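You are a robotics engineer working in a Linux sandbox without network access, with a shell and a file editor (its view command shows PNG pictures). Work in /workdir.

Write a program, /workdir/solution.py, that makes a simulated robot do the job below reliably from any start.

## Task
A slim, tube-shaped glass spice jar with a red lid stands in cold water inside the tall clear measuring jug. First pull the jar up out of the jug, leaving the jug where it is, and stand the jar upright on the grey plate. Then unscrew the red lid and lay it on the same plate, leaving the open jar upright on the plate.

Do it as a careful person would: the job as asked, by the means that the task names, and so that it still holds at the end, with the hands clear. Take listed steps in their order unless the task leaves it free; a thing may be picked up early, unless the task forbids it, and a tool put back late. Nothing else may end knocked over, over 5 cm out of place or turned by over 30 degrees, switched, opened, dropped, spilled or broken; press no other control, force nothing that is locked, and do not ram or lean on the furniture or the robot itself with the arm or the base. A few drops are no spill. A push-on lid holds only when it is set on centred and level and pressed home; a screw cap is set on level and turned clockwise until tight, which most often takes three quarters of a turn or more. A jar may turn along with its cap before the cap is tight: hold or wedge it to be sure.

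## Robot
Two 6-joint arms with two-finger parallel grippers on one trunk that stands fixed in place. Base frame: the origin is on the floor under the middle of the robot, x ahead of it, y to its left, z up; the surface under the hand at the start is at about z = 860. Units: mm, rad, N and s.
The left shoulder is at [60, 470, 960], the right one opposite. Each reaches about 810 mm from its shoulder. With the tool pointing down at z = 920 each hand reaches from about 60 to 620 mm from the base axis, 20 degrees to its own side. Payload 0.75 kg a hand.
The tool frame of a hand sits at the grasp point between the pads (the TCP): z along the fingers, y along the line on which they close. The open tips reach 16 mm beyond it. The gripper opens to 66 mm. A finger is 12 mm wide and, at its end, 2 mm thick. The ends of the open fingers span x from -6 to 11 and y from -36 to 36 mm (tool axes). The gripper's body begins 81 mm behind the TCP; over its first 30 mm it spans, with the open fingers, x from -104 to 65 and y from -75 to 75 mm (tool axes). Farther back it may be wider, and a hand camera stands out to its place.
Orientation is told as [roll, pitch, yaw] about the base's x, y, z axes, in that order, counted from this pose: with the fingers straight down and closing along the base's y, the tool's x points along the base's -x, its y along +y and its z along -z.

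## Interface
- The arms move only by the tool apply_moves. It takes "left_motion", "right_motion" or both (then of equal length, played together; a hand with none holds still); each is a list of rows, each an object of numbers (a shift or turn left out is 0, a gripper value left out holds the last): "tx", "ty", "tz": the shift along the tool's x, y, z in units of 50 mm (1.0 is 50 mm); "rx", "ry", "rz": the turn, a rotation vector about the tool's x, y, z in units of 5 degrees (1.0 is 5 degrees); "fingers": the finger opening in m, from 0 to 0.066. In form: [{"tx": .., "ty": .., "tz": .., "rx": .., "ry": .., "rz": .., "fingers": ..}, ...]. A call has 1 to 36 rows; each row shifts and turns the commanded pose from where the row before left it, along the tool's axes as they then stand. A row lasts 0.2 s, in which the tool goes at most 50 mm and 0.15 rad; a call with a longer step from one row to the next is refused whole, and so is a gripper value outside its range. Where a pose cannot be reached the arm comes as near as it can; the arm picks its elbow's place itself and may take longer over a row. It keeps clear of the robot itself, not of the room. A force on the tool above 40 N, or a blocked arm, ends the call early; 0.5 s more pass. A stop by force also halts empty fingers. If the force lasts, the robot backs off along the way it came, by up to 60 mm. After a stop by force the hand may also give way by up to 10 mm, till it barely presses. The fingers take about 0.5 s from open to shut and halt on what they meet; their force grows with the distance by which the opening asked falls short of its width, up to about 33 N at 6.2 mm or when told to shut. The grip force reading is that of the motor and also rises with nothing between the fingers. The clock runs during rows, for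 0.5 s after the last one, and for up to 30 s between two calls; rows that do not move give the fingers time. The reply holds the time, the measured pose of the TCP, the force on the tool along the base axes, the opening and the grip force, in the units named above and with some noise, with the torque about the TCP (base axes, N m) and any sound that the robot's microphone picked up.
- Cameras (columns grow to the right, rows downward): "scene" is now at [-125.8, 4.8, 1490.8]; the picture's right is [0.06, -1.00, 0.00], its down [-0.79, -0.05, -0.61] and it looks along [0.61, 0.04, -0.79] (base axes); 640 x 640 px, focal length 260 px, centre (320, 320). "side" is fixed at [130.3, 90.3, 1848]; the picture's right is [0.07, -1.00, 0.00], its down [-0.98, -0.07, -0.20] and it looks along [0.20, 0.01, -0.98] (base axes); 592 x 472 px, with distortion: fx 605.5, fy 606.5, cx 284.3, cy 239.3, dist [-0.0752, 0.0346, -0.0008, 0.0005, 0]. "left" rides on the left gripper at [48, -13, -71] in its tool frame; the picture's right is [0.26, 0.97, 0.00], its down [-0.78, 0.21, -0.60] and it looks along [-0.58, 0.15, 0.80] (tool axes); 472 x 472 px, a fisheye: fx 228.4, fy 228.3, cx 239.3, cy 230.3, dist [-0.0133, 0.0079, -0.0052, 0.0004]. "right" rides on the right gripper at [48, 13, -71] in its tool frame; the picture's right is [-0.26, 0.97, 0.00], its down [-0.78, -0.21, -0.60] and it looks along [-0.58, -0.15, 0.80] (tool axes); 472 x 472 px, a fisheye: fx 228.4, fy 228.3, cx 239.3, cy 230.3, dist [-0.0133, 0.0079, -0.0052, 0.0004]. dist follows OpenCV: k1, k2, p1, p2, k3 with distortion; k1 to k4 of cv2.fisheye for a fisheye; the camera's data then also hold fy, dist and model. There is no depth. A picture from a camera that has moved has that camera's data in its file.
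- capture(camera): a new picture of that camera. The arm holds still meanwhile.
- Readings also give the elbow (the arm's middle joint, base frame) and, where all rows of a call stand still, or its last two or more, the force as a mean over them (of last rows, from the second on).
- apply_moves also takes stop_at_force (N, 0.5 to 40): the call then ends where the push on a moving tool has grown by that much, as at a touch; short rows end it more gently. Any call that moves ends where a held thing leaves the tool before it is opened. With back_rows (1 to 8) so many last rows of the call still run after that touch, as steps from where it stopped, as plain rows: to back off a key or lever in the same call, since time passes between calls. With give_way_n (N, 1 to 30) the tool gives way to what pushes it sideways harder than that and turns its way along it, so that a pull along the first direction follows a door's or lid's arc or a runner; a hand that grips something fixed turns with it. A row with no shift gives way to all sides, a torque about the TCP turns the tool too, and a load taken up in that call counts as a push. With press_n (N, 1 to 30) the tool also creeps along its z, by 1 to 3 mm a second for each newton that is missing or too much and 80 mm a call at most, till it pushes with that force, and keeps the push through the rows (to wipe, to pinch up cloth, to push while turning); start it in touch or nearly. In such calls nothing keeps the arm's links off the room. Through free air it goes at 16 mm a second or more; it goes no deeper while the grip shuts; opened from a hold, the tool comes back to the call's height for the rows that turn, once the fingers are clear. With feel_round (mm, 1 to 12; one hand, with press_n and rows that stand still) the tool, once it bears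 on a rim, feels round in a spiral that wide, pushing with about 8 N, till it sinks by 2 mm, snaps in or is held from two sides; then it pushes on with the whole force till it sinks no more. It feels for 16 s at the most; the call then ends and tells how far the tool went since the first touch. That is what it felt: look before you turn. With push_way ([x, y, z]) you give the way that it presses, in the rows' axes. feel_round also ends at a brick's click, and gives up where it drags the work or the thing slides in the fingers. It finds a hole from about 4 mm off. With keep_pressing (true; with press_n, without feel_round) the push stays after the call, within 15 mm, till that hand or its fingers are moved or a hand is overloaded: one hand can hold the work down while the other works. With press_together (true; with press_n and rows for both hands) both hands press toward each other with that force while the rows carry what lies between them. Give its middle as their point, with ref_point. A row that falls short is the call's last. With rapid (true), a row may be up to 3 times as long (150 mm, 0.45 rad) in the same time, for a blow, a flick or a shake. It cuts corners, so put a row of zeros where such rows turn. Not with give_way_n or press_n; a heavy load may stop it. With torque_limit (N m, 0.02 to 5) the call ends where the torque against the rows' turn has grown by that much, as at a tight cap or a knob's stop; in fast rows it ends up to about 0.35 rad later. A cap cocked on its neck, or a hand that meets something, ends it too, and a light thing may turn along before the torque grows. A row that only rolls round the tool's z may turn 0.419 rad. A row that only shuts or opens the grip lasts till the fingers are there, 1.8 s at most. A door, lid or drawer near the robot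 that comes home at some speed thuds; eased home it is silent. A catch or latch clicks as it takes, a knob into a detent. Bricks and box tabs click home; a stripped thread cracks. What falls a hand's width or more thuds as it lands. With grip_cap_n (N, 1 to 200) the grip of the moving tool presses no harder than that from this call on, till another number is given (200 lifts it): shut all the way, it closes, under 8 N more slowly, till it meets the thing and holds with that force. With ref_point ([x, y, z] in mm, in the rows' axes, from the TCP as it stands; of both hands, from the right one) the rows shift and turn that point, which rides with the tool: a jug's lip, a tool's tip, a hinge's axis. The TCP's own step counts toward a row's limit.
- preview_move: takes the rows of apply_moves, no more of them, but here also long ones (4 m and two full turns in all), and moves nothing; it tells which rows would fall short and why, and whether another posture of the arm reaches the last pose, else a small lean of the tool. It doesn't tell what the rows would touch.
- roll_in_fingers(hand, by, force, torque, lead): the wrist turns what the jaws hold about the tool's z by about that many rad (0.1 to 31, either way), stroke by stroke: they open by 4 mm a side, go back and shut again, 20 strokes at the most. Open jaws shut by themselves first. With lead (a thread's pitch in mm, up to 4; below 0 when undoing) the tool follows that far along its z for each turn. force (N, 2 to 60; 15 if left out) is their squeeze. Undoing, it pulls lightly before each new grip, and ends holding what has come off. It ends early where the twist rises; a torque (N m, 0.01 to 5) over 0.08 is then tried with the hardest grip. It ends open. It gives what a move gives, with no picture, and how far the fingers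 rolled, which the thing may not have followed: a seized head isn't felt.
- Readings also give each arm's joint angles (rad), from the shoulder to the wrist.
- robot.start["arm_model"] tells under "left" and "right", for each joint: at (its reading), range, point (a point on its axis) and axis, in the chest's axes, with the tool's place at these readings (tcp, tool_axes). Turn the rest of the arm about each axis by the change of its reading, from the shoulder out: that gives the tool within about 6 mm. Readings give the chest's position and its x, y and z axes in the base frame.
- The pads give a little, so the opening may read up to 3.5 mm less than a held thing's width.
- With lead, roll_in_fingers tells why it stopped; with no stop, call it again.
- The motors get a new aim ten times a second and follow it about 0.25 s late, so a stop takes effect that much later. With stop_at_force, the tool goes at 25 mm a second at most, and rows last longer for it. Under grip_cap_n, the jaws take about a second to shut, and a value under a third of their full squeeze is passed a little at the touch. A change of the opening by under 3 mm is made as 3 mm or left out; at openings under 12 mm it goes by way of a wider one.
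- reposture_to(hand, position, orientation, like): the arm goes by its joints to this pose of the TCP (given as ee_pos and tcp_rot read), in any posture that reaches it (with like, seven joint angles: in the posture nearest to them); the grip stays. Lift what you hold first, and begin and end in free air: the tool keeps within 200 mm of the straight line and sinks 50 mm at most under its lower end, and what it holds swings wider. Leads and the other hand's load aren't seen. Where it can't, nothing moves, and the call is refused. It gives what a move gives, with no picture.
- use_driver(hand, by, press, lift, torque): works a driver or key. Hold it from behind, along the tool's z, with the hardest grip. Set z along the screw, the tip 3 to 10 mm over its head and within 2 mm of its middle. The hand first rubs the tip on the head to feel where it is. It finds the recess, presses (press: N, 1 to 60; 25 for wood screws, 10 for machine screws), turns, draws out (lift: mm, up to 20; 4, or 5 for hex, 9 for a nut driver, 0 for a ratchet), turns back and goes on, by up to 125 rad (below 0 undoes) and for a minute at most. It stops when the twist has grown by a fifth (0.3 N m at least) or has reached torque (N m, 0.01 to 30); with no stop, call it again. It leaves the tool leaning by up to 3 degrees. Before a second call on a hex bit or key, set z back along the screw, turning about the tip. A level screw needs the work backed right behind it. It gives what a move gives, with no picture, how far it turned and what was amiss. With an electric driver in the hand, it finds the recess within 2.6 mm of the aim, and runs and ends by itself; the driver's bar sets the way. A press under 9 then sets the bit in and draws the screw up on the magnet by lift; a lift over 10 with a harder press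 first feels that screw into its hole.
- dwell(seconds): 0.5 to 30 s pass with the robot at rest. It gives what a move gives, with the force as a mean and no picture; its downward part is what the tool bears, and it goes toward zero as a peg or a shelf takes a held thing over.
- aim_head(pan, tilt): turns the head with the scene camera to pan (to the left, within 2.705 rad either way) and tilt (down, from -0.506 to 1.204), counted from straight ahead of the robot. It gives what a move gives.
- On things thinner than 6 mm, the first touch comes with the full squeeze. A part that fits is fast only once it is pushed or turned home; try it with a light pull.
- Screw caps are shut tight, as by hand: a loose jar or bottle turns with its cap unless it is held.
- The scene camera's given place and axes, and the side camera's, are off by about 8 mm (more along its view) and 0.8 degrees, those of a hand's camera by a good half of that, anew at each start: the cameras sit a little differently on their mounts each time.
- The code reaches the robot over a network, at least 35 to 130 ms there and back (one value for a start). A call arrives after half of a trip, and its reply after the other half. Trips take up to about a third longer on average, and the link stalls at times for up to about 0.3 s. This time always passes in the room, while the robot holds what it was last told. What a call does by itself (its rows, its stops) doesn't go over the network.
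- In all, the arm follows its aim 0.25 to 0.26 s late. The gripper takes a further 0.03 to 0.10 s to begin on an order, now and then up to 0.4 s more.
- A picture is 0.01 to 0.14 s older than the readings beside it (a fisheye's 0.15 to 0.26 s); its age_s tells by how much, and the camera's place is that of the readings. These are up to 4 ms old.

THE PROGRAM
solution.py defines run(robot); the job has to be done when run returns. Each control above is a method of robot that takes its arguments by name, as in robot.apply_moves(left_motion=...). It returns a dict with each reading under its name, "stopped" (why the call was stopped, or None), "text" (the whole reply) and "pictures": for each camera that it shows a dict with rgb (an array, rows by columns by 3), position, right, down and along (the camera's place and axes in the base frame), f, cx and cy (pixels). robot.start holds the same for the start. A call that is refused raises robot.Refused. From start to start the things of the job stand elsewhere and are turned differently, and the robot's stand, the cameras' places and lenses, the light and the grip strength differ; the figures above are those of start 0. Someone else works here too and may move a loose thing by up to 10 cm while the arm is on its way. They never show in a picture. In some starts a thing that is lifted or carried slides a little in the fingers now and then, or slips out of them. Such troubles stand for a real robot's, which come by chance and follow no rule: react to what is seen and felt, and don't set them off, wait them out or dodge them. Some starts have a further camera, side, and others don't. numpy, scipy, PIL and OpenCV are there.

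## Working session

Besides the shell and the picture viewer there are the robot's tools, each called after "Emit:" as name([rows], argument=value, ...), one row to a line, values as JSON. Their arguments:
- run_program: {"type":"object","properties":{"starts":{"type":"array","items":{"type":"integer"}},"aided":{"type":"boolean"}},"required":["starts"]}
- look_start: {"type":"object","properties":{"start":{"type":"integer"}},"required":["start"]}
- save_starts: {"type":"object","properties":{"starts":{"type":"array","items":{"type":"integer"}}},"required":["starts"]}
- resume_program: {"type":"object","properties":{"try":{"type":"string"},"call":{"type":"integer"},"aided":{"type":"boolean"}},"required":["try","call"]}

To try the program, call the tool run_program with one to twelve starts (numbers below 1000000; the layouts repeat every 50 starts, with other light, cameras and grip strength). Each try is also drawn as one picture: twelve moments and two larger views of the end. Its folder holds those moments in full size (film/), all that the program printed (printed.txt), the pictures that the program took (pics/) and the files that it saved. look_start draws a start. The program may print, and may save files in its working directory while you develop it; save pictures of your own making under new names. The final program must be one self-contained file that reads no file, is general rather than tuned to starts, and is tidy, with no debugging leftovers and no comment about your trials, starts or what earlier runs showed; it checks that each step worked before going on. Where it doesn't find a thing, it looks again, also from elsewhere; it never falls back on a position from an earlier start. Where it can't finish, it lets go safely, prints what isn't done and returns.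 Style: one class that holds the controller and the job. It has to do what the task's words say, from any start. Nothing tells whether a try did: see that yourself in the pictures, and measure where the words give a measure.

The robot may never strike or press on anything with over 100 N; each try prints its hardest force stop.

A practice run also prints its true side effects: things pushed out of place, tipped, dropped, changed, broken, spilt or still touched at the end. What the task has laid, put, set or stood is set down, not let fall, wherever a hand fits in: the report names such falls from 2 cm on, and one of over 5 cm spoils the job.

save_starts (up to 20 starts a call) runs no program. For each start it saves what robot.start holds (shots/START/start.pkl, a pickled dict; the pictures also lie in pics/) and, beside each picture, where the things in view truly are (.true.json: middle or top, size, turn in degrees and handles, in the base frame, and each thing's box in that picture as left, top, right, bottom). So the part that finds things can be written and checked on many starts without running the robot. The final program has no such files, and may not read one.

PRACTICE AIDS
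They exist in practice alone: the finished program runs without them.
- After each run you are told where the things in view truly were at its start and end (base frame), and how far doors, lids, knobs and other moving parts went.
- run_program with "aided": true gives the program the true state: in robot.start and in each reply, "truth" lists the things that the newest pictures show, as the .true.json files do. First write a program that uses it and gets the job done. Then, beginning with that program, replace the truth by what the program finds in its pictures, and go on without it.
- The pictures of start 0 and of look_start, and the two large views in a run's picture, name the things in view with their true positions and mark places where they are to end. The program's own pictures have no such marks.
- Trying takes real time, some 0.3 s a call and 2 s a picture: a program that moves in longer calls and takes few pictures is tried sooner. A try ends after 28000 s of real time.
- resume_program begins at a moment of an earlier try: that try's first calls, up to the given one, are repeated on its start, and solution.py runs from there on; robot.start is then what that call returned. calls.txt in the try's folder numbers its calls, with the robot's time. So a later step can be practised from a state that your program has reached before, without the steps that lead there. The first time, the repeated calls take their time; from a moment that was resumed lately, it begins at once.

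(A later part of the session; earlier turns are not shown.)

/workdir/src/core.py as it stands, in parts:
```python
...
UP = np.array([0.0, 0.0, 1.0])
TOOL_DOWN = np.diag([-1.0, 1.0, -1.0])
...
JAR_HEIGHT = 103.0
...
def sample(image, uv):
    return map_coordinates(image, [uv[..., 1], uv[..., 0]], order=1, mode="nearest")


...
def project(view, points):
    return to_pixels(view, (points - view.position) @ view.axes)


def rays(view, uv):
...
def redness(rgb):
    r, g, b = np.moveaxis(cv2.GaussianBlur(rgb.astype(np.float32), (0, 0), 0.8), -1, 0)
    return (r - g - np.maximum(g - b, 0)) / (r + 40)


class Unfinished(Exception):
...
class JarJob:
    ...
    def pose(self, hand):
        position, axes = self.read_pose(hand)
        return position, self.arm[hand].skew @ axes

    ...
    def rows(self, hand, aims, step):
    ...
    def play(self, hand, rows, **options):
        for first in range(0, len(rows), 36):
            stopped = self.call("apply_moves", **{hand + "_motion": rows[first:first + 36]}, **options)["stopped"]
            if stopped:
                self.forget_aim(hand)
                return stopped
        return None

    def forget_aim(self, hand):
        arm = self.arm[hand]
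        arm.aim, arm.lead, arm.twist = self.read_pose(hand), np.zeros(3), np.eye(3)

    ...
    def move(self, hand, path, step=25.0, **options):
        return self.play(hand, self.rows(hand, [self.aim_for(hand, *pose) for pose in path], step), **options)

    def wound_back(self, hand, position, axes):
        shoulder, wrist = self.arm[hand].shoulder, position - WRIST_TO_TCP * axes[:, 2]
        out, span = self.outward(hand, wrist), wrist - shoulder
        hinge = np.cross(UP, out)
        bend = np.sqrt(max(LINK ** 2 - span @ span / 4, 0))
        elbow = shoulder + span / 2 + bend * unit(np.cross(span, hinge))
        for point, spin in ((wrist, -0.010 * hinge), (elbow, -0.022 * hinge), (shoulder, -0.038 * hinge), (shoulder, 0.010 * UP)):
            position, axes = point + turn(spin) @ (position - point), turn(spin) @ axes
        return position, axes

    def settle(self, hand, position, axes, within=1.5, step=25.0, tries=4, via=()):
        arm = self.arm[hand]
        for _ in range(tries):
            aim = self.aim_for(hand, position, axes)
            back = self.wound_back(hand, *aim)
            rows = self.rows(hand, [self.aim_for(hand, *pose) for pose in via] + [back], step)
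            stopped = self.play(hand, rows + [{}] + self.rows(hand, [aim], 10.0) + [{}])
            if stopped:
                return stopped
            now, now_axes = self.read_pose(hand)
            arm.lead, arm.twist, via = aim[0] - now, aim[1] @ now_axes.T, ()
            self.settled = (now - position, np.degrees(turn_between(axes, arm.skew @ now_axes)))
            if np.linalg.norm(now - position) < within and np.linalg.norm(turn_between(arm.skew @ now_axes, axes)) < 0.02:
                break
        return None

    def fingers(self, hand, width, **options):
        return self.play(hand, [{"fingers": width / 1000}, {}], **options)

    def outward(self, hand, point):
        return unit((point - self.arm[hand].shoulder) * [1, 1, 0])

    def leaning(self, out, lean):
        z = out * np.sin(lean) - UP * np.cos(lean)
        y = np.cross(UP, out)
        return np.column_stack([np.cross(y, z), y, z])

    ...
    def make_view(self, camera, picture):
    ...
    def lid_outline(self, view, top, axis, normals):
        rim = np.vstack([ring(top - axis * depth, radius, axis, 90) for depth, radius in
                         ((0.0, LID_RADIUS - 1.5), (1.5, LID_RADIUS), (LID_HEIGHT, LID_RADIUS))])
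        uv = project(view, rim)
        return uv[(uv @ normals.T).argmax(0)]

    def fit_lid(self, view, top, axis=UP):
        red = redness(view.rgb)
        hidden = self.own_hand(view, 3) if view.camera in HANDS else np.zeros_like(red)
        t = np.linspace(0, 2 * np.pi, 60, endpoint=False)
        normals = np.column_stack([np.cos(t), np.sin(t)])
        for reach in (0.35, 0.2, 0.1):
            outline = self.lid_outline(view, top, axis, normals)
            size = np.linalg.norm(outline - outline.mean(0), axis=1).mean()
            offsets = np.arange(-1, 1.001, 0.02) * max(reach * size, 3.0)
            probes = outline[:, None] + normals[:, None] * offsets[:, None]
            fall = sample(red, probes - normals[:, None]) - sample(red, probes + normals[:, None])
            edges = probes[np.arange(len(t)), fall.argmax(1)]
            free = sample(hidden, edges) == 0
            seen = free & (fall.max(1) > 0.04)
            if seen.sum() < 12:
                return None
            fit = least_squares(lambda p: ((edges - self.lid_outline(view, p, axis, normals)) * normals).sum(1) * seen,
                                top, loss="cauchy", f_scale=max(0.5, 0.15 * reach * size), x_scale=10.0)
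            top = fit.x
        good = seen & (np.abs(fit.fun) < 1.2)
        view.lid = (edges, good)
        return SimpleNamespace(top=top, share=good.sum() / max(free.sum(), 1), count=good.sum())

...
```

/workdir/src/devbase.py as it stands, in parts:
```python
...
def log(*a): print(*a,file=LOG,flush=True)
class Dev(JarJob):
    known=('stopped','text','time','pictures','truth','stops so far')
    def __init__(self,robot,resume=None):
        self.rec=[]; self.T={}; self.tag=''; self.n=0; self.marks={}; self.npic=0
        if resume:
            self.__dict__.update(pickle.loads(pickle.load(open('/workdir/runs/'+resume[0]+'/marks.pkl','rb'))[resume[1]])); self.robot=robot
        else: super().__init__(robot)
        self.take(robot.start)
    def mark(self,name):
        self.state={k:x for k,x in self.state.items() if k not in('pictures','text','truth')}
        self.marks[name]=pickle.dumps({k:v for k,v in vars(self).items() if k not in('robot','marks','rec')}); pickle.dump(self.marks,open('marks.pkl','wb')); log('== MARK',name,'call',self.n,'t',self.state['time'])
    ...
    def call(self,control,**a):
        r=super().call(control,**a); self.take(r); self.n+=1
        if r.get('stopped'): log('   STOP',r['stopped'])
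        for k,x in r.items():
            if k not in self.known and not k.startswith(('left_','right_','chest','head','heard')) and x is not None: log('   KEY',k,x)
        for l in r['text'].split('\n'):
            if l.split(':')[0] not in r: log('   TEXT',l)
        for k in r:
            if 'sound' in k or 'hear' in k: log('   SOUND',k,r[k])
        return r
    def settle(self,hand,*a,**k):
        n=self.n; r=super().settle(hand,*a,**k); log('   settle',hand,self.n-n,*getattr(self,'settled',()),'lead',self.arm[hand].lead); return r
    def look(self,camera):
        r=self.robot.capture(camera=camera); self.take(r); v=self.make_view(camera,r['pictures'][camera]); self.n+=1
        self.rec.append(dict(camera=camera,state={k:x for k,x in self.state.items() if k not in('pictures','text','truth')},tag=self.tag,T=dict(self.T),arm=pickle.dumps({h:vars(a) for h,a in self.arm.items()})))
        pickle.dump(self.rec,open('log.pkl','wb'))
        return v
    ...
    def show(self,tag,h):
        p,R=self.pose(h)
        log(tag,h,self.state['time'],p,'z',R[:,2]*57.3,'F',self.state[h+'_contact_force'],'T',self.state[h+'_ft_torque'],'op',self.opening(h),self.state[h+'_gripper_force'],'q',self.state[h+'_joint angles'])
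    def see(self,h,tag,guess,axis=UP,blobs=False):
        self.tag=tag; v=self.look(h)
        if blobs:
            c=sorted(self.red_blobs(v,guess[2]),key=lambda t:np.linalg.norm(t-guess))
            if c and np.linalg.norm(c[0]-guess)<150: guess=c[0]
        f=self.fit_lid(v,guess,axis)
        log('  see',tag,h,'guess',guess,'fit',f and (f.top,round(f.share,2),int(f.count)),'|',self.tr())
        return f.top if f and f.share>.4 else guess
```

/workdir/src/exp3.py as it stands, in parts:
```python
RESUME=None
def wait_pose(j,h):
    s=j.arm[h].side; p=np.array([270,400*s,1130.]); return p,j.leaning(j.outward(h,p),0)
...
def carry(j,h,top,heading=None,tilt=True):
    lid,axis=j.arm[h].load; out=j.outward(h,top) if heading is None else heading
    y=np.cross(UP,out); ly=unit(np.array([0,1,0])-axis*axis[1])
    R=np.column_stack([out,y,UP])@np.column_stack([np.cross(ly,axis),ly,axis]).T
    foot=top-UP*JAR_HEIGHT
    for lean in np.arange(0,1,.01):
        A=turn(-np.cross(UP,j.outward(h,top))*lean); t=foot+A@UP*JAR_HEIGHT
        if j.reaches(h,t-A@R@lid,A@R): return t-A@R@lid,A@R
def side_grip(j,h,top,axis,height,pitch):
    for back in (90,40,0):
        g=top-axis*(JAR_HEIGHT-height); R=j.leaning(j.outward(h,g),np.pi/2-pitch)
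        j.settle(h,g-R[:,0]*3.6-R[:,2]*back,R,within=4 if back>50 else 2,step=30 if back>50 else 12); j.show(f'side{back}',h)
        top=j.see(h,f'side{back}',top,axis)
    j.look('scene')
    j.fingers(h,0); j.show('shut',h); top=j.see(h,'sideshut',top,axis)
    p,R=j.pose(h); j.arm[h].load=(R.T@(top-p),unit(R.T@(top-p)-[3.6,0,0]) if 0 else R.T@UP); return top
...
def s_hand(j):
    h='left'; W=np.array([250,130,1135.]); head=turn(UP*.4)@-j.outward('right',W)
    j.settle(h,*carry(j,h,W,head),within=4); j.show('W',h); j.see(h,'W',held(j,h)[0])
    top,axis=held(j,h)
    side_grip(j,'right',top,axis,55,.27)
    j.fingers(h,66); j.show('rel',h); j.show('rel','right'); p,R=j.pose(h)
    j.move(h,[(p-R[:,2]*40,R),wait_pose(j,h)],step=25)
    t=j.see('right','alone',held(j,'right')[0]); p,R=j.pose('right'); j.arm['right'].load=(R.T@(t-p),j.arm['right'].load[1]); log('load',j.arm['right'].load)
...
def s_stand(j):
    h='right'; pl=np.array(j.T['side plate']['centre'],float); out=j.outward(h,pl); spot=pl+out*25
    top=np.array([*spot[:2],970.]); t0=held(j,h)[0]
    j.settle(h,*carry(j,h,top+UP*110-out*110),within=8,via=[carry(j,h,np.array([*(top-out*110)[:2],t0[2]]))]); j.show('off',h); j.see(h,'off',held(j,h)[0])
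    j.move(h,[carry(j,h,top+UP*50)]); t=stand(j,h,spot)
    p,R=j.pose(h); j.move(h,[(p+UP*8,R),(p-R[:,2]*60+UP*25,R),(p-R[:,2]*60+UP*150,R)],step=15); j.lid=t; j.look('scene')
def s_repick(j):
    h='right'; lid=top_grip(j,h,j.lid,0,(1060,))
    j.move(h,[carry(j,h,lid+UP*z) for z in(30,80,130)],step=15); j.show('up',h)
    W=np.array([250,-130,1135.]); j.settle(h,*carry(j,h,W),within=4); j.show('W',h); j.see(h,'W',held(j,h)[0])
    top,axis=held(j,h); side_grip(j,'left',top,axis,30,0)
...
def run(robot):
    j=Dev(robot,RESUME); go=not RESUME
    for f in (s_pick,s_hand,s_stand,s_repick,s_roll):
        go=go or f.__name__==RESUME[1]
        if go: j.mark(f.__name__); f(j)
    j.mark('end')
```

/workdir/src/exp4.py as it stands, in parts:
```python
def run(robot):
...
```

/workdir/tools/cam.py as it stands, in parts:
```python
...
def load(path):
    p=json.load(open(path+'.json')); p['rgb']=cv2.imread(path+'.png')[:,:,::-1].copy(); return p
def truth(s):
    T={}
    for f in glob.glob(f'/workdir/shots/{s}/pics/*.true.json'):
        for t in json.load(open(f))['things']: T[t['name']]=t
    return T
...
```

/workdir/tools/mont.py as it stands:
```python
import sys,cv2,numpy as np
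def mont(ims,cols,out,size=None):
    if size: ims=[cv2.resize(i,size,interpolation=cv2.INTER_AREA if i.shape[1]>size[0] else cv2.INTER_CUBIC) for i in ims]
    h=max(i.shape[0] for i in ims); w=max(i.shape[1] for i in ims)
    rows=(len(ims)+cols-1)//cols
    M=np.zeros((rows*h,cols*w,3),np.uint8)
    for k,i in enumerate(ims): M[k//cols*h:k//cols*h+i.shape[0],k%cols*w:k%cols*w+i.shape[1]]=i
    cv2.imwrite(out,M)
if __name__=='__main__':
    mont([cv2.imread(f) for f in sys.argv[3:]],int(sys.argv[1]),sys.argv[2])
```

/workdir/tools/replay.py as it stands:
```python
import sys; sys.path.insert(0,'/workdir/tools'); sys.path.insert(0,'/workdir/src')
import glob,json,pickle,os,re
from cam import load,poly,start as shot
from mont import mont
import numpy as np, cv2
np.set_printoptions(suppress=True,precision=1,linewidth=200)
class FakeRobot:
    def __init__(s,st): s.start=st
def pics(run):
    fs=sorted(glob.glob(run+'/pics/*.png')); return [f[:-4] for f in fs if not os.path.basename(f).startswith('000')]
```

```bash
cd /workdir; python3 - <<'E'
s=open('src/core.py').read()
s=s.replace('''            stopped = self.call("apply_moves", **{hand + "_motion": rows[first:first + 36]}, **options)["stopped"]
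            if stopped:''','''            reply = self.call("apply_moves", **{hand + "_motion": rows[first:first + 36]}, **options)
            stopped = reply["stopped"] or next((key for key in reply if "out of reach" in key), None)
            if stopped:''')
s=s.replace('''        for point, spin in ((wrist, -0.010 * hinge), (elbow, -0.022 * hinge), (shoulder''','''        fold = 0.022 if axes[2, 2] > -0.5 else -0.022
        for point, spin in ((wrist, -0.010 * hinge), (elbow, fold * hinge), (shoulder''')
s=s.replace("within=1.5, step=25.0, tries=4","within=2.0, step=25.0, tries=4")
s=s.replace('''    def fingers(self''','''    def swing(self, hand, position, axes):
        arm = self.arm[hand]
        axes = arm.skew.T @ axes
        like = np.array(self.state[hand + "_joint angles"]) * [1, 1, 0, 1, 0, 0, 0]
        reply = self.call("reposture_to", hand=hand, position=position.tolist(), like=like.tolist(),
                          orientation=Rotation.from_matrix(axes @ TOOL_DOWN).as_euler("xyz").tolist())
        self.forget_aim(hand)
        if not reply["stopped"]:
            arm.aim = position, axes
        return reply["stopped"]

    def fingers(self''')
s=s.replace('''    def fit_lid(self, view, top, axis=UP):
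        red = redness(view.rgb)
''','''    def spot_lid(self, view, top, axis, spread):
        red = np.clip(redness(view.rgb), 0, 0.4)
        t = np.linspace(0, 2 * np.pi, 30, endpoint=False)
        outline = self.lid_outline(view, top, axis, np.column_stack([np.cos(t), np.sin(t)]))
        middle = outline.mean(0)
        distance = np.linalg.norm(top - view.position)
        span = np.linspace(-1, 1, 41) * spread / distance * view.f[0]
        shifts = np.stack(np.meshgrid(span, span), -1).reshape(-1, 1, 2)
        inner, edge, outer = (sample(red, middle + (outline - middle) * size + shifts).mean(1) for size in (0.4, 0.8, 1.25))
        shift = shifts[(inner + edge - 1.5 * outer).argmax(), 0]
        return top + distance * np.subtract(*rays(view, [middle + shift, middle]))

    def fit_lid(self, view, top, axis=UP):
        red = redness(view.rgb)
''')
open('src/core.py','w').write(s)
s=open('src/devbase.py').read()
s=s.replace("        f=self.fit_lid(v,guess,axis)\n","        f=self.fit_lid(v,self.spot_lid(v,guess,axis,spread),axis)\n").replace("blobs=False):","blobs=False,spread=15):")
s=s.replace("        if r.get('stopped'): log('   STOP',r['stopped'])\n","        if r.get('stopped'): log('   STOP',r['stopped']); self.bad=control!='roll_in_fingers' and 'press_n' not in a\n        if any('out of reach' in k for k in r): self.bad=True\n")
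s=s.replace("            if 'sound' in k or 'hear' in k: log('   SOUND',k,r[k])\n","            if 'sound' in k or 'hear' in k: log('   SOUND',k,r[k])\n        if getattr(self,'bad',0) and self.strict: raise Unfinished('bad')\n").replace("    known=","    strict=True\n    known=")
s=s.replace("f and (f.top,round(f.share,2),int(f.count))","f and f'{f.top} {f.share:.2f} {f.count}'")
open('src/devbase.py','w').write(s)
s=open('src/exp3.py').read()
s=s.replace('''def side_grip(j,h,top,axis,height,pitch):
    for back in (90,40,0):
        g=top-axis*(JAR_HEIGHT-height); R=j.leaning(j.outward(h,g),np.pi/2-pitch)
''','''def side_grip(j,h,top,axis,height,pitch):
    g=top-axis*(JAR_HEIGHT-height); out=j.outward(h,g); R=j.leaning(out,np.pi/2-pitch)
    p=j.arm[h].shoulder+out*270+UP*150; j.move(h,[(p,j.leaning(out,0))],step=35); j.show('pre',h)
    j.swing(h,g-R[:,2]*120,R); j.show('swung',h); log('goal',g-R[:,2]*120)
    for back in (90,40,0):
        g=top-axis*(JAR_HEIGHT-height); R=j.leaning(j.outward(h,g),np.pi/2-pitch)
''').replace("top=j.see(h,f'side{back}',top,axis)","top=j.see(h,f'side{back}',top,axis,spread=30 if back>50 else 10)")
s=s.replace("W=np.array([250,130,1135.])","W=np.array([200,60,1060.])").replace("W=np.array([250,-130,1135.])","W=np.array([200,-60,1060.])")
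s=s.replace("j.settle(h,*carry(j,h,W,head),within=4)","j.settle(h,*carry(j,h,W,head),within=4,via=[carry(j,h,W+UP*80)])")
s=s.replace("j.settle(h,*carry(j,h,W),within=4)","j.settle(h,*carry(j,h,W),within=4)")
s=s.replace("    for f in (s_pick,s_hand,s_stand,s_repick,s_roll):\n        go=go or f.__name__==RESUME[1]\n        if go: j.mark(f.__name__); f(j)\n","    for f in (s_pick,s_hand,s_stand,s_repick,s_roll):\n        go=go or f.__name__==RESUME[1]\n        try:\n            if go: j.mark(f.__name__); f(j)\n        except Unfinished as e: log('UNFINISHED',e); return\n")
s=s.replace("j.move(h,[(p-R[:,2]*40,R),wait_pose(j,h)],step=25)","o=j.outward('right',p); j.move(h,[(p+UP*18,R),(p+UP*25+o*60,R),(p+UP*70+o*140,R),wait_pose(j,h)],step=20)")
s=s.replace("p,R=j.pose(h); j.move(h,[(p+UP*8,R),(p-R[:,2]*60+UP*25,R),(p-R[:,2]*60+UP*150,R)],step=15); j.lid=t; j.look('scene')","p,R=j.pose(h); j.move(h,[(p+UP*8,R),(p-R[:,2]*50+UP*25,R),(p-R[:,2]*50+UP*110,R)],step=15); j.lid=t; j.look('scene'); j.show('out',h)\n    j.swing(h,p-R[:,2]*80+UP*170,j.leaning(out,0)); j.show('swung',h)")
s=s.replace("RESUME=None","RESUME=('007_start7','s_hand')")
open('src/exp3.py','w').write(s)
E
cat src/core.py src/devbase.py src/exp3.py > solution.py
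```

```text
(no output)
```

Emit:
resume_program(try="007_start7", call=25, aided=true)

```text
start 7: the program ran to its end; ended at 145 s after 70 calls; force stops 1, the hardest at 40 N; side effects: saffron jar/cap is still touched; picture: runs/009_start7/film.png
truly, at the start (base frame, mm): saffron jar middle [440.0, 187.0, 914.0], turned -90.0 degrees; side plate middle [422.0, -123.0, 870.0], turned 96.0 degrees; lid middle [440.0, 187.0, 958.0], turned -90.0 degrees; measuring jug middle [455.0, 187.0, 932.0], turned 0.0 degrees; dish of chopped pistachios middle [650.0, 250.0, 875.0], turned -90.0 degrees; pestle middle [630.0, 487.0, 879.0], turned -82.0 degrees; utensil drawer middle [513.0, 110.0, 742.0], slid to 0.0 (shut 0.0, open 340.0); ramekin of semolina middle [770.0, 260.0, 883.0], turned -90.0 degrees
truly, at the end (base frame, mm): saffron jar middle [208.0, -74.0, 1004.0], turned -139.0 degrees; side plate middle [422.0, -123.0, 870.0], turned 96.0 degrees; lid middle [209.0, -73.0, 1048.0], turned -139.0 degrees; measuring jug middle [455.0, 187.0, 932.0], turned 0.0 degrees
truly, parts that move: utensil drawer slides from 0 (shut) to 340 (open) mm: 0 at the start, 0 to 0 on the way, 0 at the end
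solution.py:517: UserWarning: Gimbal lock detected. Setting third angle to zero since it is not possible to uniquely determine all angles.
  top,axis=held(j,h); side_grip(j,'left',top,axis,30,0)
```

```bash
cd /workdir; d=$(ls -d runs/* | tail -1); echo $d; cut -c1-260 $d/log.txt
```

```text
runs/009_start7
== MARK s_hand call 25 t 38.0
   KEY left joints allow a turn about the tool's z of [2.793, -3.142]
   KEY left joints allow a turn about the tool's z of [2.793, -3.142]
   settle left 2 [-0.9  0.3 -2.4] [0.4 0.1 0. ] lead [-2.4  0.3  1.1]
W left 44.5 [ 199.3   58.  1062.5] z [  1.2  -6.8 -56.9] F [1.6, -1.8, 5.4] T [0.24, 0.15, 0.01] op 37.8 33.4 q [1.236, 0.178, 0.0, 1.339, 0.019, 1.506, -0.195]
  see W left guess [ 199.1   60.4 1057.6] fit [ 198.9   60.2 1057.6] 0.86 37 | lid [197.0, 57.0, 1051.0] t0 y-136.0 | jar [197.0, 57.0, 1007.0] t0 y-136.0
   KEY right joints allow a turn about the tool's z of [2.967, -2.967]
pre right 47.2 [ 130.2 -214.2 1111.2] z [  0.4   0.3 -57.3] F [-2.0, -9.5, -7.1] T [-0.34, -0.01, -0.03] op 66.0 0.1 q [1.306, -0.302, 0.0, 1.716, -0.005, 1.721, -0.003]
swung right 50.3 [ 169.1  -51.7 1041. ] z [ 13.8  53.4 -15.7] F [-1.7, 2.0, 6.6] T [-0.27, 0.14, -0.03] op 66.0 0.0 q [1.314, -0.218, 0.0, 2.391, -0.01, -0.325, 0.012]
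goal [ 169.7  -51.2 1041.7]
   KEY right joints allow a turn about the tool's z of [2.967, -2.967]
   KEY right joints allow a turn about the tool's z of [2.967, -2.967]
   settle right 2 [-0.5 -0.6 -0.9] [ 0.1  0.3 -0.1] lead [1.5 2.7 6.3]
side90 right 53.6 [ 176.8  -22.9 1036.2] z [ 14.   53.4 -15.2] F [-2.6, -12.2, -0.9] T [0.31, -0.16, 0.04] op 66.0 0.1 q [1.318, -0.11, 0.0, 2.306, 0.01, -0.354, -0.003]
  see side90 right guess [ 199.1   60.4 1057.6] fit [ 180.8   76.5 1061.2] 0.48 29 | lid [196.0, 57.0, 1049.0] t1 y-136.0 | jar [196.0, 58.0, 1005.0] t1 y-136.0
   KEY right joints allow a turn about the tool's z of [2.967, -2.967]
   settle right 1 [-1.5  0.6 -1.2] [-0.1 -0.1  0. ] lead [3.  2.1 7.5]
side40 right 56.2 [ 171.1   40.7 1026.2] z [ 11.9  53.9 -15.3] F [-2.4, -13.8, 0.3] T [0.3, -0.12, 0.06] op 66.0 0.0 q [1.358, 0.089, 0.0, 2.1, 0.014, -0.347, -0.014]
  see side40 right guess [ 180.8   76.5 1061.2] fit [ 179.7   66.8 1059.1] 0.45 27 | lid [196.0, 57.0, 1049.0] t1 y-136.0 | jar [196.0, 58.0, 1004.0] t1 y-136.0
   KEY right joints allow a turn about the tool's z of [2.967, -2.967]
   KEY right joints allow a turn about the tool's z of [2.967, -2.967]
   settle right 2 [ 0.9 -0.6 -1.3] [-0.5 -0.1 -0.6] lead [-0.1  2.9  8.7]
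side0 right 60.0 [ 180.7   67.5 1013.3] z [ 12.6  53.6 -15.7] F [-1.2, -12.8, -1.4] T [0.29, -0.11, 0.01] op 66.0 0.0 q [1.353, 0.19, 0.0, 2.004, 0.03, -0.346, -0.028]
  see side0 right guess [ 179.7   66.8 1059.1] fit [ 178.6   65.5 1058.3] 0.45 27 | lid [196.0, 57.0, 1048.0] t1 y-136.0 | jar [196.0, 58.0, 1004.0] t1 y-136.0
   KEY right joints allow a turn about the tool's z of [2.967, -2.967]
shut right 61.6 [ 181.5   67.6 1013.5] z [ 12.4  53.7 -15.7] F [-0.5, -8.5, -0.2] T [0.29, -0.35, 0.0] op 40.8 32.5 q [1.351, 0.192, 0.0, 2.002, 0.016, -0.344, -0.03]
  see sideshut right guess [ 178.6   65.5 1058.3] fit [ 177.7   64.6 1057.4] 0.52 31 | lid [195.0, 57.0, 1048.0] t1 y-135.0 | jar [195.0, 58.0, 1004.0] t1 y-135.0
   KEY left joints allow a turn about the tool's z of [2.793, -3.142]
rel left 63.0 [ 197.9   58.1 1059.7] z [  1.   -6.4 -56.9] F [-3.3, 5.4, -4.0] T [-0.19, -0.12, 0.04] op 65.7 0.2 q [1.239, 0.182, 0.0, 1.344, 0.021, 1.506, -0.199]
rel right 63.0 [ 181.7   67.6 1012.8] z [ 12.3  53.6 -16. ] F [-1.2, -8.0, -0.6] T [0.26, -0.22, 0.05] op 39.6 29.3 q [1.351, 0.192, 0.0, 2.002, 0.017, -0.339, -0.023]
   KEY left joints allow a turn about the tool's z of [2.967, -2.967]
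  see alone right guess [ 177.9   65.3 1056.7] fit [ 179.    64.4 1055.7] 0.67 40 | lid [197.0, 57.0, 1046.0] t4 y-136.0 | jar [194.0, 58.0, 1002.0] t4 y-136.0
load (array([-40. ,   1.2, -15.9]), array([-1. , -0. , -0.3]))
== MARK s_stand call 44 t 67.8
   KEY right joints allow a turn about the tool's z of [2.967, -2.967]
   settle right 1 [-5.8 -0.4 -0.1] [0.5 0.7 0.6] lead [5.7 3.3 8.8]
off right 72.4 [ 359.2 -180.5 1037.1] z [ 39.4  38.5 -15.8] F [-8.5, -8.3, -0.5] T [-0.22, 0.22, -0.01] op 39.6 29.1 q [0.764, -0.264, 0.0, 2.449, -0.031, -0.335, 0.026]
  see off right guess [ 355.3 -182.6 1080. ] fit [ 352.2 -182.7 1108.1] 0.20 9 | lid [366.0, -196.0, 1070.0] t5 y-169.0 | jar [364.0, -193.0, 1025.0] t5 y-169.0
   KEY right joints allow a turn about the tool's z of [2.967, -2.967]
   KEY right joints allow a turn about the tool's z of [2.967, -2.967]
   settle right 1 [ 0.6  0.8 -0.3] [-0.2 -0.  -0. ] lead [5.1 2.5 9. ]
low right 76.3 [ 445.  -103.2  941.4] z [ 40.   37.9 -15.8] F [-9.6, -9.0, 1.7] T [0.2, -0.23, 0.04] op 39.6 29.7 q [0.763, 0.311, 0.0, 2.14, 0.009, -0.602, -0.024]
  see low right guess [ 440.6 -104.7  984.2] fit [ 441.4 -104.5  984.8] 0.57 34 | lid [454.0, -121.0, 975.0] t3 y-170.0 | jar [453.0, -119.0, 931.0] t3 y-170.0
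   KEY right joints allow a turn about the tool's z of [2.967, -2.967]
down8 right 77.8 [ 445.8 -103.3  937.1] z [ 39.9  38.  -15.7] F [-2.5, -0.9, 5.4] T [-0.19, 0.28, -0.08] op 39.6 29.4 q [0.759, 0.323, 0.0, 2.14, -0.002, -0.614, -0.016]
  see down8 right guess [ 441.4 -105.   979.9] fit [448.  -96.  987.5] 0.40 24 | lid [455.0, -121.0, 971.0] t3 y-170.0 | jar [454.0, -119.0, 926.0] t3 y-170.0
   KEY right joints allow a turn about the tool's z of [2.967, -2.967]
down0 right 79.2 [ 446.4 -103.2  927.7] z [ 39.9  38.  -15.9] F [-5.8, -3.5, 4.9] T [-0.23, 0.25, 0.01] op 39.6 29.1 q [0.757, 0.351, 0.0, 2.14, -0.003, -0.637, -0.014]
  see down0 right guess [ 442.1 -104.8  970.6] fit [449.2 -95.4 978.4] 0.42 25 | lid [456.0, -121.0, 961.0] t3 y-170.0 | jar [455.0, -119.0, 917.0] t3 y-170.0
   KEY right joints allow a turn about the tool's z of [2.967, -2.967]
down-8 right 80.8 [ 447.7 -102.3  927.6] z [ 40.1  38.1 -14.8] F [-4.7, -3.8, 9.2] T [-0.31, 0.3, -0.02] op 39.6 29.3 q [0.757, 0.361, 0.0, 2.138, -0.005, -0.667, -0.012]
  see down-8 right guess [ 442.8 -104.5  970.4] fit [ 443.9 -104.   970.4] 0.55 33 | lid [457.0, -120.0, 961.0] t3 y-170.0 | jar [456.0, -118.0, 917.0] t3 y-170.0
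   KEY right joints allow a turn about the tool's z of [2.967, -2.967]
down-16 right 82.2 [ 448.9 -101.4  927.5] z [ 40.2  38.4 -13.7] F [-9.0, -6.6, 13.2] T [-0.35, 0.36, -0.08] op 39.3 28.3 q [0.757, 0.374, 0.0, 2.136, -0.005, -0.696, -0.014]
  see down-16 right guess [ 443.4 -104.1  970.2] fit [451.  -95.4 976.6] 0.45 27 | lid [459.0, -119.0, 961.0] t3 y-169.0 | jar [457.0, -117.0, 917.0] t3 y-169.0
   KEY right joints allow a turn about the tool's z of [2.967, -2.967]
relieved right 84.0 [ 449.4 -101.   927.5] z [ 40.1  38.2 -14.7] F [0.0, -1.1, -0.4] T [0.21, -0.48, 0.1] op 39.3 28.5 q [0.757, 0.368, 0.0, 2.129, -0.003, -0.668, -0.019]
   KEY right joints allow a turn about the tool's z of [2.967, -2.967]
open right 85.2 [ 449.7 -101.9  925.3] z [ 40.3  37.8 -15.2] F [3.2, -0.2, 2.0] T [0.13, -0.28, 0.08] op 66.0 0.1 q [0.759, 0.368, 0.0, 2.129, 0.007, -0.658, -0.019]
  see open right guess [ 444.3 -103.1  970.2] fit [442.7 -97.5 971.5] 0.58 35 | lid [455.0, -115.0, 961.0] t0 y-169.0 | jar [455.0, -115.0, 916.0] t0 y-169.0
   KEY right joints allow a turn about the tool's z of [2.967, -2.967]
out right 88.2 [ 420.2 -132.7 1033.9] z [ 40.   37.5 -16.7] F [0.5, 2.4, -9.8] T [0.24, -0.16, -0.06] op 66.0 0.0 q [0.752, -0.017, 0.0, 2.185, -0.009, -0.3, -0.003]
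swung right 91.7 [ 394.2 -155.1 1110.7] z [ -0.6  -0.4 -57.3] F [-16.6, -16.3, -13.8] T [0.09, -0.31, -0.03] op 66.0 0.1 q [0.756, 0.433, 0.0, 0.785, 0.002, 1.934, -0.009]
== MARK s_repick call 64 t 91.7
   KEY right joints allow a turn about the tool's z of [2.967, -2.967]
   settle right 1 [-2.4  1.  -2.8] [-0.2  0.2  0.2] lead [ 2.4 -1.   2.8]
  see z1060 right guess [ 458.9 -117.2  970.2] fit [ 460.4 -116.6  969.6] 0.83 50 | lid [455.0, -115.0, 961.0] t0 y-169.0 | jar [455.0, -115.0, 916.0] t0 y-169.0
   KEY right joints allow a turn about the tool's z of [2.967, -2.967]
   KEY right joints allow a turn about the tool's z of [2.967, -2.967]
   settle right 1 [ 1.1  0.5 -0.4] [-0.2  0.2 -0. ] lead [ 1.2 -1.5  3.2]
  see dz26 right guess [ 460.4 -116.6  969.6] fit [ 455.9 -115.1  967.2] 0.78 47 | lid [455.0, -115.0, 961.0] t0 y-169.0 | jar [455.0, -115.0, 916.0] t0 y-169.0
   KEY right joints allow a turn about the tool's z of [2.967, -2.967]
   KEY right joints allow a turn about the tool's z of [2.967, -2.967]
   KEY right joints allow a turn about the tool's z of [2.967, -2.967]
   KEY right joints allow a turn about the tool's z of [2.967, -2.967]
   settle right 4 [ 0.5  0.2 -3.6] [-0.2  0.4  0.1] lead [ 0.2 -1.5  9.4]
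  see dz20 right guess [ 455.9 -115.1  967.2] fit [ 455.8 -114.   966.8] 0.77 46 | lid [455.0, -115.0, 961.0] t0 y-169.0 | jar [455.0, -115.0, 916.0] t0 y-169.0
   KEY right joints allow a turn about the tool's z of [2.967, -2.967]
   KEY right joints allow a turn about the tool's z of [2.967, -2.967]
   KEY right joints allow a turn about the tool's z of [2.967, -2.967]
   KEY right joints allow a turn about the tool's z of [2.967, -2.967]
   KEY right joints allow a turn about the tool's z of [2.967, -2.967]
   settle right 4 [ 0.2 -1.3 -3.4] [-0.1  0.1 -0.2] lead [ 0.9  0.  10.7]
  see dz4 right guess [ 455.8 -114.   966.8] fit [ 455.3 -113.4  966.9] 0.75 43 | lid [455.0, -115.0, 961.0] t0 y-169.0 | jar [455.0, -115.0, 916.0] t0 y-169.0
   KEY right joints allow a turn about the tool's z of [2.967, -2.967]
shut right 118.8 [ 458.4 -113.6  967.5] z [  0.1   0.2 -57.3] F [-0.7, 0.1, 2.3] T [-0.21, 0.1, -0.05] op 37.5 32.8 q [0.73, 0.675, 0.0, 0.86, 0.002, 1.602, -0.002]
  see shut right guess [ 455.3 -113.4  966.9] fit [ 456.2 -116.3  968.3] 0.75 30 | lid [456.0, -118.0, 961.0] t1 y-169.0 | jar [456.0, -117.0, 917.0] t1 y-169.0
   KEY right joints allow a turn about the tool's z of [2.967, -2.967]
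up right 121.8 [ 444.9 -126.7 1079.2] z [  8.3   7.6 -56.2] F [20.1, 18.2, 8.8] T [-0.2, 0.25, 0.0] op 37.5 32.6 q [0.728, 0.457, 0.0, 0.873, 0.002, 1.618, -0.003]
   KEY right joints allow a turn about the tool's z of [2.967, -2.967]
   KEY right joints allow a turn about the tool's z of [2.967, -2.967]
   settle right 2 [-2.4  0.7 -1.6] [-0.2 -0.1 -0. ] lead [1.7 0.3 3.3]
W right 127.4 [ 198.2  -55.9 1057.6] z [  0.    0.  -57.3] F [-2.8, -6.2, -1.4] T [0.29, -0.07, -0.05] op 37.5 33.0 q [1.248, 0.271, 0.0, 1.22, 0.0, 1.653, 0.007]
  see W right guess [ 197.6  -59.3 1058.4] fit [ 197.7  -59.1 1058.2] 0.90 36 | lid [196.0, -63.0, 1050.0] t1 y-139.0 | jar [195.0, -63.0, 1006.0] t1 y-139.0
   KEY left joints allow a turn about the tool's z of [2.967, -2.967]
pre left 130.0 [ 126.3  211.  1110.8] z [ -0.4   0.  -57.3] F [-2.2, 9.8, -7.3] T [0.28, 0.19, 0.0] op 65.7 0.0 q [1.314, -0.29, 0.0, 1.707, 0.007, 1.728, 0.002]
swung left 134.0 [168.2  56.7 984.5] z [ 14.5 -55.4  -0.4] F [2.8, -1.0, 8.0] T [0.33, 0.1, -0.07] op 65.7 0.0 q [1.316, 0.101, 0.0, 2.562, 0.0, -1.086, 0.0]
goal [167.5  56.6 985.4]
   KEY left joints allow a turn about the tool's z of [2.967, -2.967]
   KEY left joints allow a turn about the tool's z of [2.967, -2.967]
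   settle left 2 [ 0.2 -0.3 -0.7] [-0.2 -0.2  0.1] lead [ 0.2 -2.8  5.1]
side90 left 137.2 [175.2  27.2 988.3] z [ 14.5 -55.4   0.2] F [-2.6, 10.4, 4.2] T [-0.08, 0.02, 0.06] op 65.7 0.1 q [1.318, 0.159, 0.0, 2.454, 0.005, -1.045, -0.007]
  see side90 left guess [ 197.6  -59.3 1058.4] fit [ 220.7 -130.4 1101. ] 0.43 26 | lid [197.0, -63.0, 1049.0] t1 y-139.0 | jar [196.0, -63.0, 1004.0] t1 y-139.0
   KEY left joints allow a turn about the tool's z of [2.967, -2.967]
   KEY left joints allow a turn about the tool's z of [2.967, -2.967]
   settle left 2 [ 0.3 -1.1 -0.7] [0.3 0.1 0.1] lead [-1.5 -2.1  8.4]
side40 left 142.8 [ 210.8  -93.1 1030.9] z [ 14.9 -55.3  -0.3] F [-3.1, 12.8, 2.5] T [-0.15, 0.05, 0.06] op 65.7 0.0 q [1.311, 0.328, 0.0, 1.939, 0.005, -0.691, -0.003]
  see side40 left guess [ 220.7 -130.4 1101. ] fit [ 219.1 -123.5 1075.3] 0.25 15 | lid [197.0, -63.0, 1048.0] t1 y-139.0 | jar [196.0, -63.0, 1004.0] t1 y-139.0
   STOP stopped in row 6 (left hand): the force on the tool passed its limit at 40 N (the readings are from after the stop) (hand on the other arm); the commanded pose is now the measured one
   KEY left joints allow a turn about the tool's z of [2.967, -2.967]
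   KEY stopped in row 6 (left hand) the force on the tool passed its limit at 40 N (the readings are from after the stop) (hand on the other arm); the commanded pose is now the measured one
UNFINISHED bad
```

```bash
cd /workdir; cat > tools/rv.py <<'E'
import sys; sys.path.insert(0,'/workdir/tools')
from replay import *
import importlib, core
from core import *
from types import SimpleNamespace
def views(run,J=None):
    s=int(run.split('start')[-1])%50
    rec=pickle.load(open(run+'/log.pkl','rb')); P=pics(run)[-len(rec):]
    out=[]
    for r,p in zip(rec,P):
        j=(J or JarJob)(FakeRobot(ST)); j.state=r['state']
        for h,a in pickle.loads(r['arm']).items(): vars(j.arm[h]).update(a)
        v=j.make_view(r['camera'],load(p)); v.tag=r['tag']; v.T=r['T']; v.j=j; v.path=p; out.append(v)
    return out
ST=shot(0)
def bgr(v,k=1): return cv2.resize(v.rgb[:,:,::-1],None,fx=k,fy=k,interpolation=cv2.INTER_CUBIC)
E
python3 - <<'E'
import sys; sys.path.insert(0,'tools')
from rv import *
V=views('runs/009_start7'); print([(i,v.tag,v.camera) for i,v in enumerate(V)])
ims=[]
for i in (1,2,3,6,7,8,len(V)-2,len(V)-1,4):
    ims.append(bgr(V[i]))
mont(ims,3,'out/m.png',(540,540))
E
```

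```text
[(0, 'W', 'left'), (1, 'side90', 'right'), (2, 'side40', 'right'), (3, 'side0', 'right'), (4, 'side0', 'scene'), (5, 'sideshut', 'right'), (6, 'alone', 'right'), (7, 'off', 'right'), (8, 'low', 'right'), (9, 'low', 'scene'), (10, 'down8', 'right'), (11, 'down0', 'right'), (12, 'down-8', 'right'), (13, 'down-16', 'right'), (14, 'open', 'right'), (15, 'open', 'scene'), (16, 'z1060', 'right'), (17, 'dz26', 'right'), (18, 'dz20', 'right'), (19, 'dz4', 'right'), (20, 'shut', 'right'), (21, 'W', 'right'), (22, 'side90', 'left'), (23, 'side40', 'left')]
```

View /workdir/out/m.png

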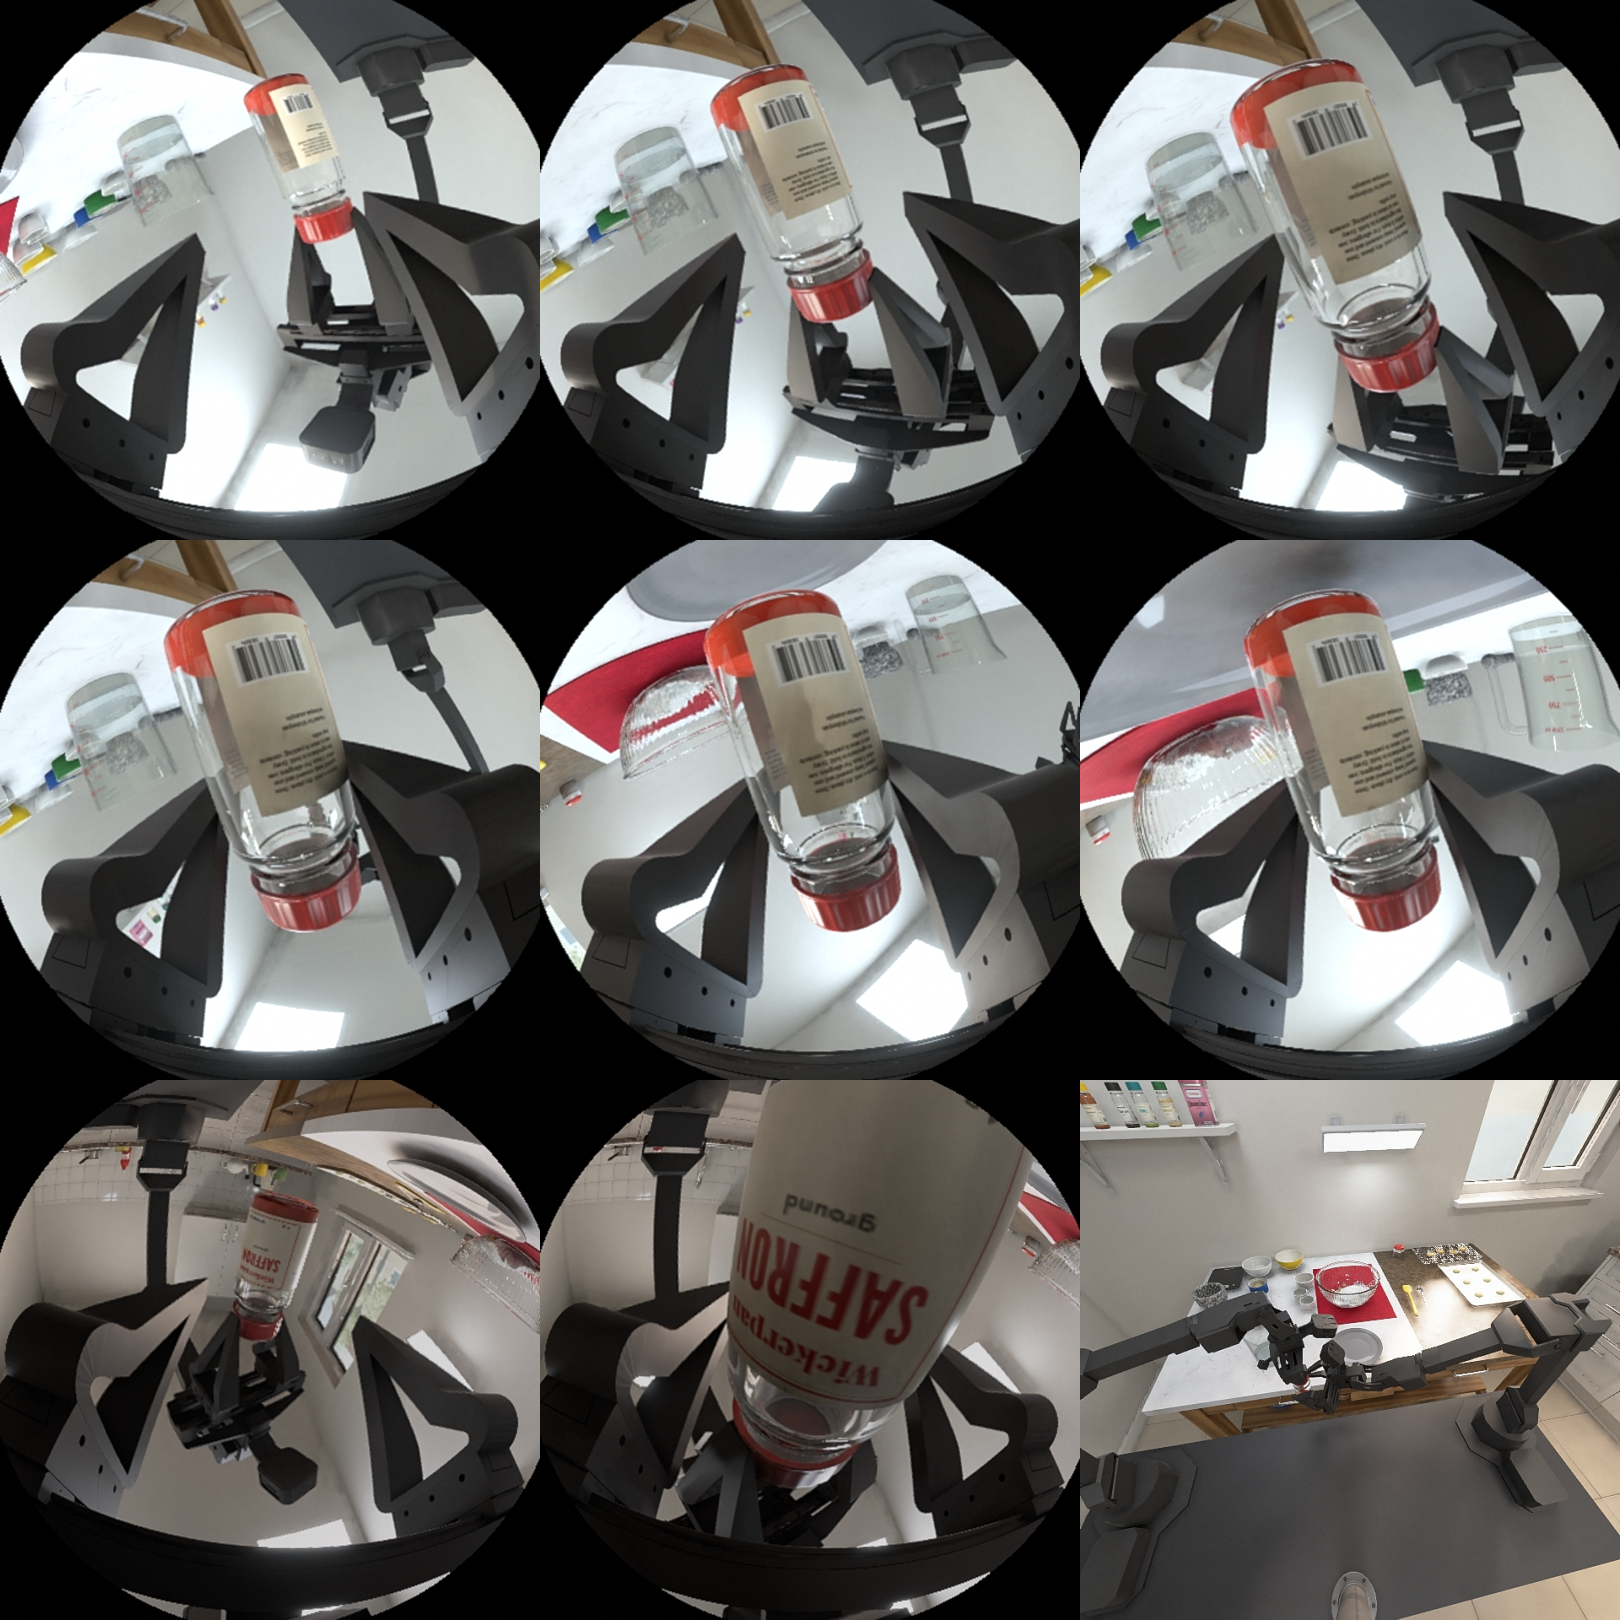

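```bash
cd /workdir; python3 - <<'E'
import sys; sys.path.insert(0,'tools')
from rv import *
from cam import truth
ims=[]
for s in range(40):
    st=shot(s); j=JarJob(FakeRobot(st)); v=j.make_view('scene',st['pictures']['scene']); c=np.array(truth(s)['side plate']['centre'])
    g=np.arange(-170,170,1.7); X,Y=np.meshgrid(c[0]-g,c[1]-g,indexing='ij')
    uv=project(v,np.dstack([X,Y,X*0+880])).astype(np.float32)
    im=cv2.remap(bgr(v),uv,None,cv2.INTER_CUBIC); cv2.putText(im,str(s),(3,15),0,.5,(0,255,0),1); ims.append(im)
mont(ims,8,'out/m.png')
E
```

```text
(no output)
```

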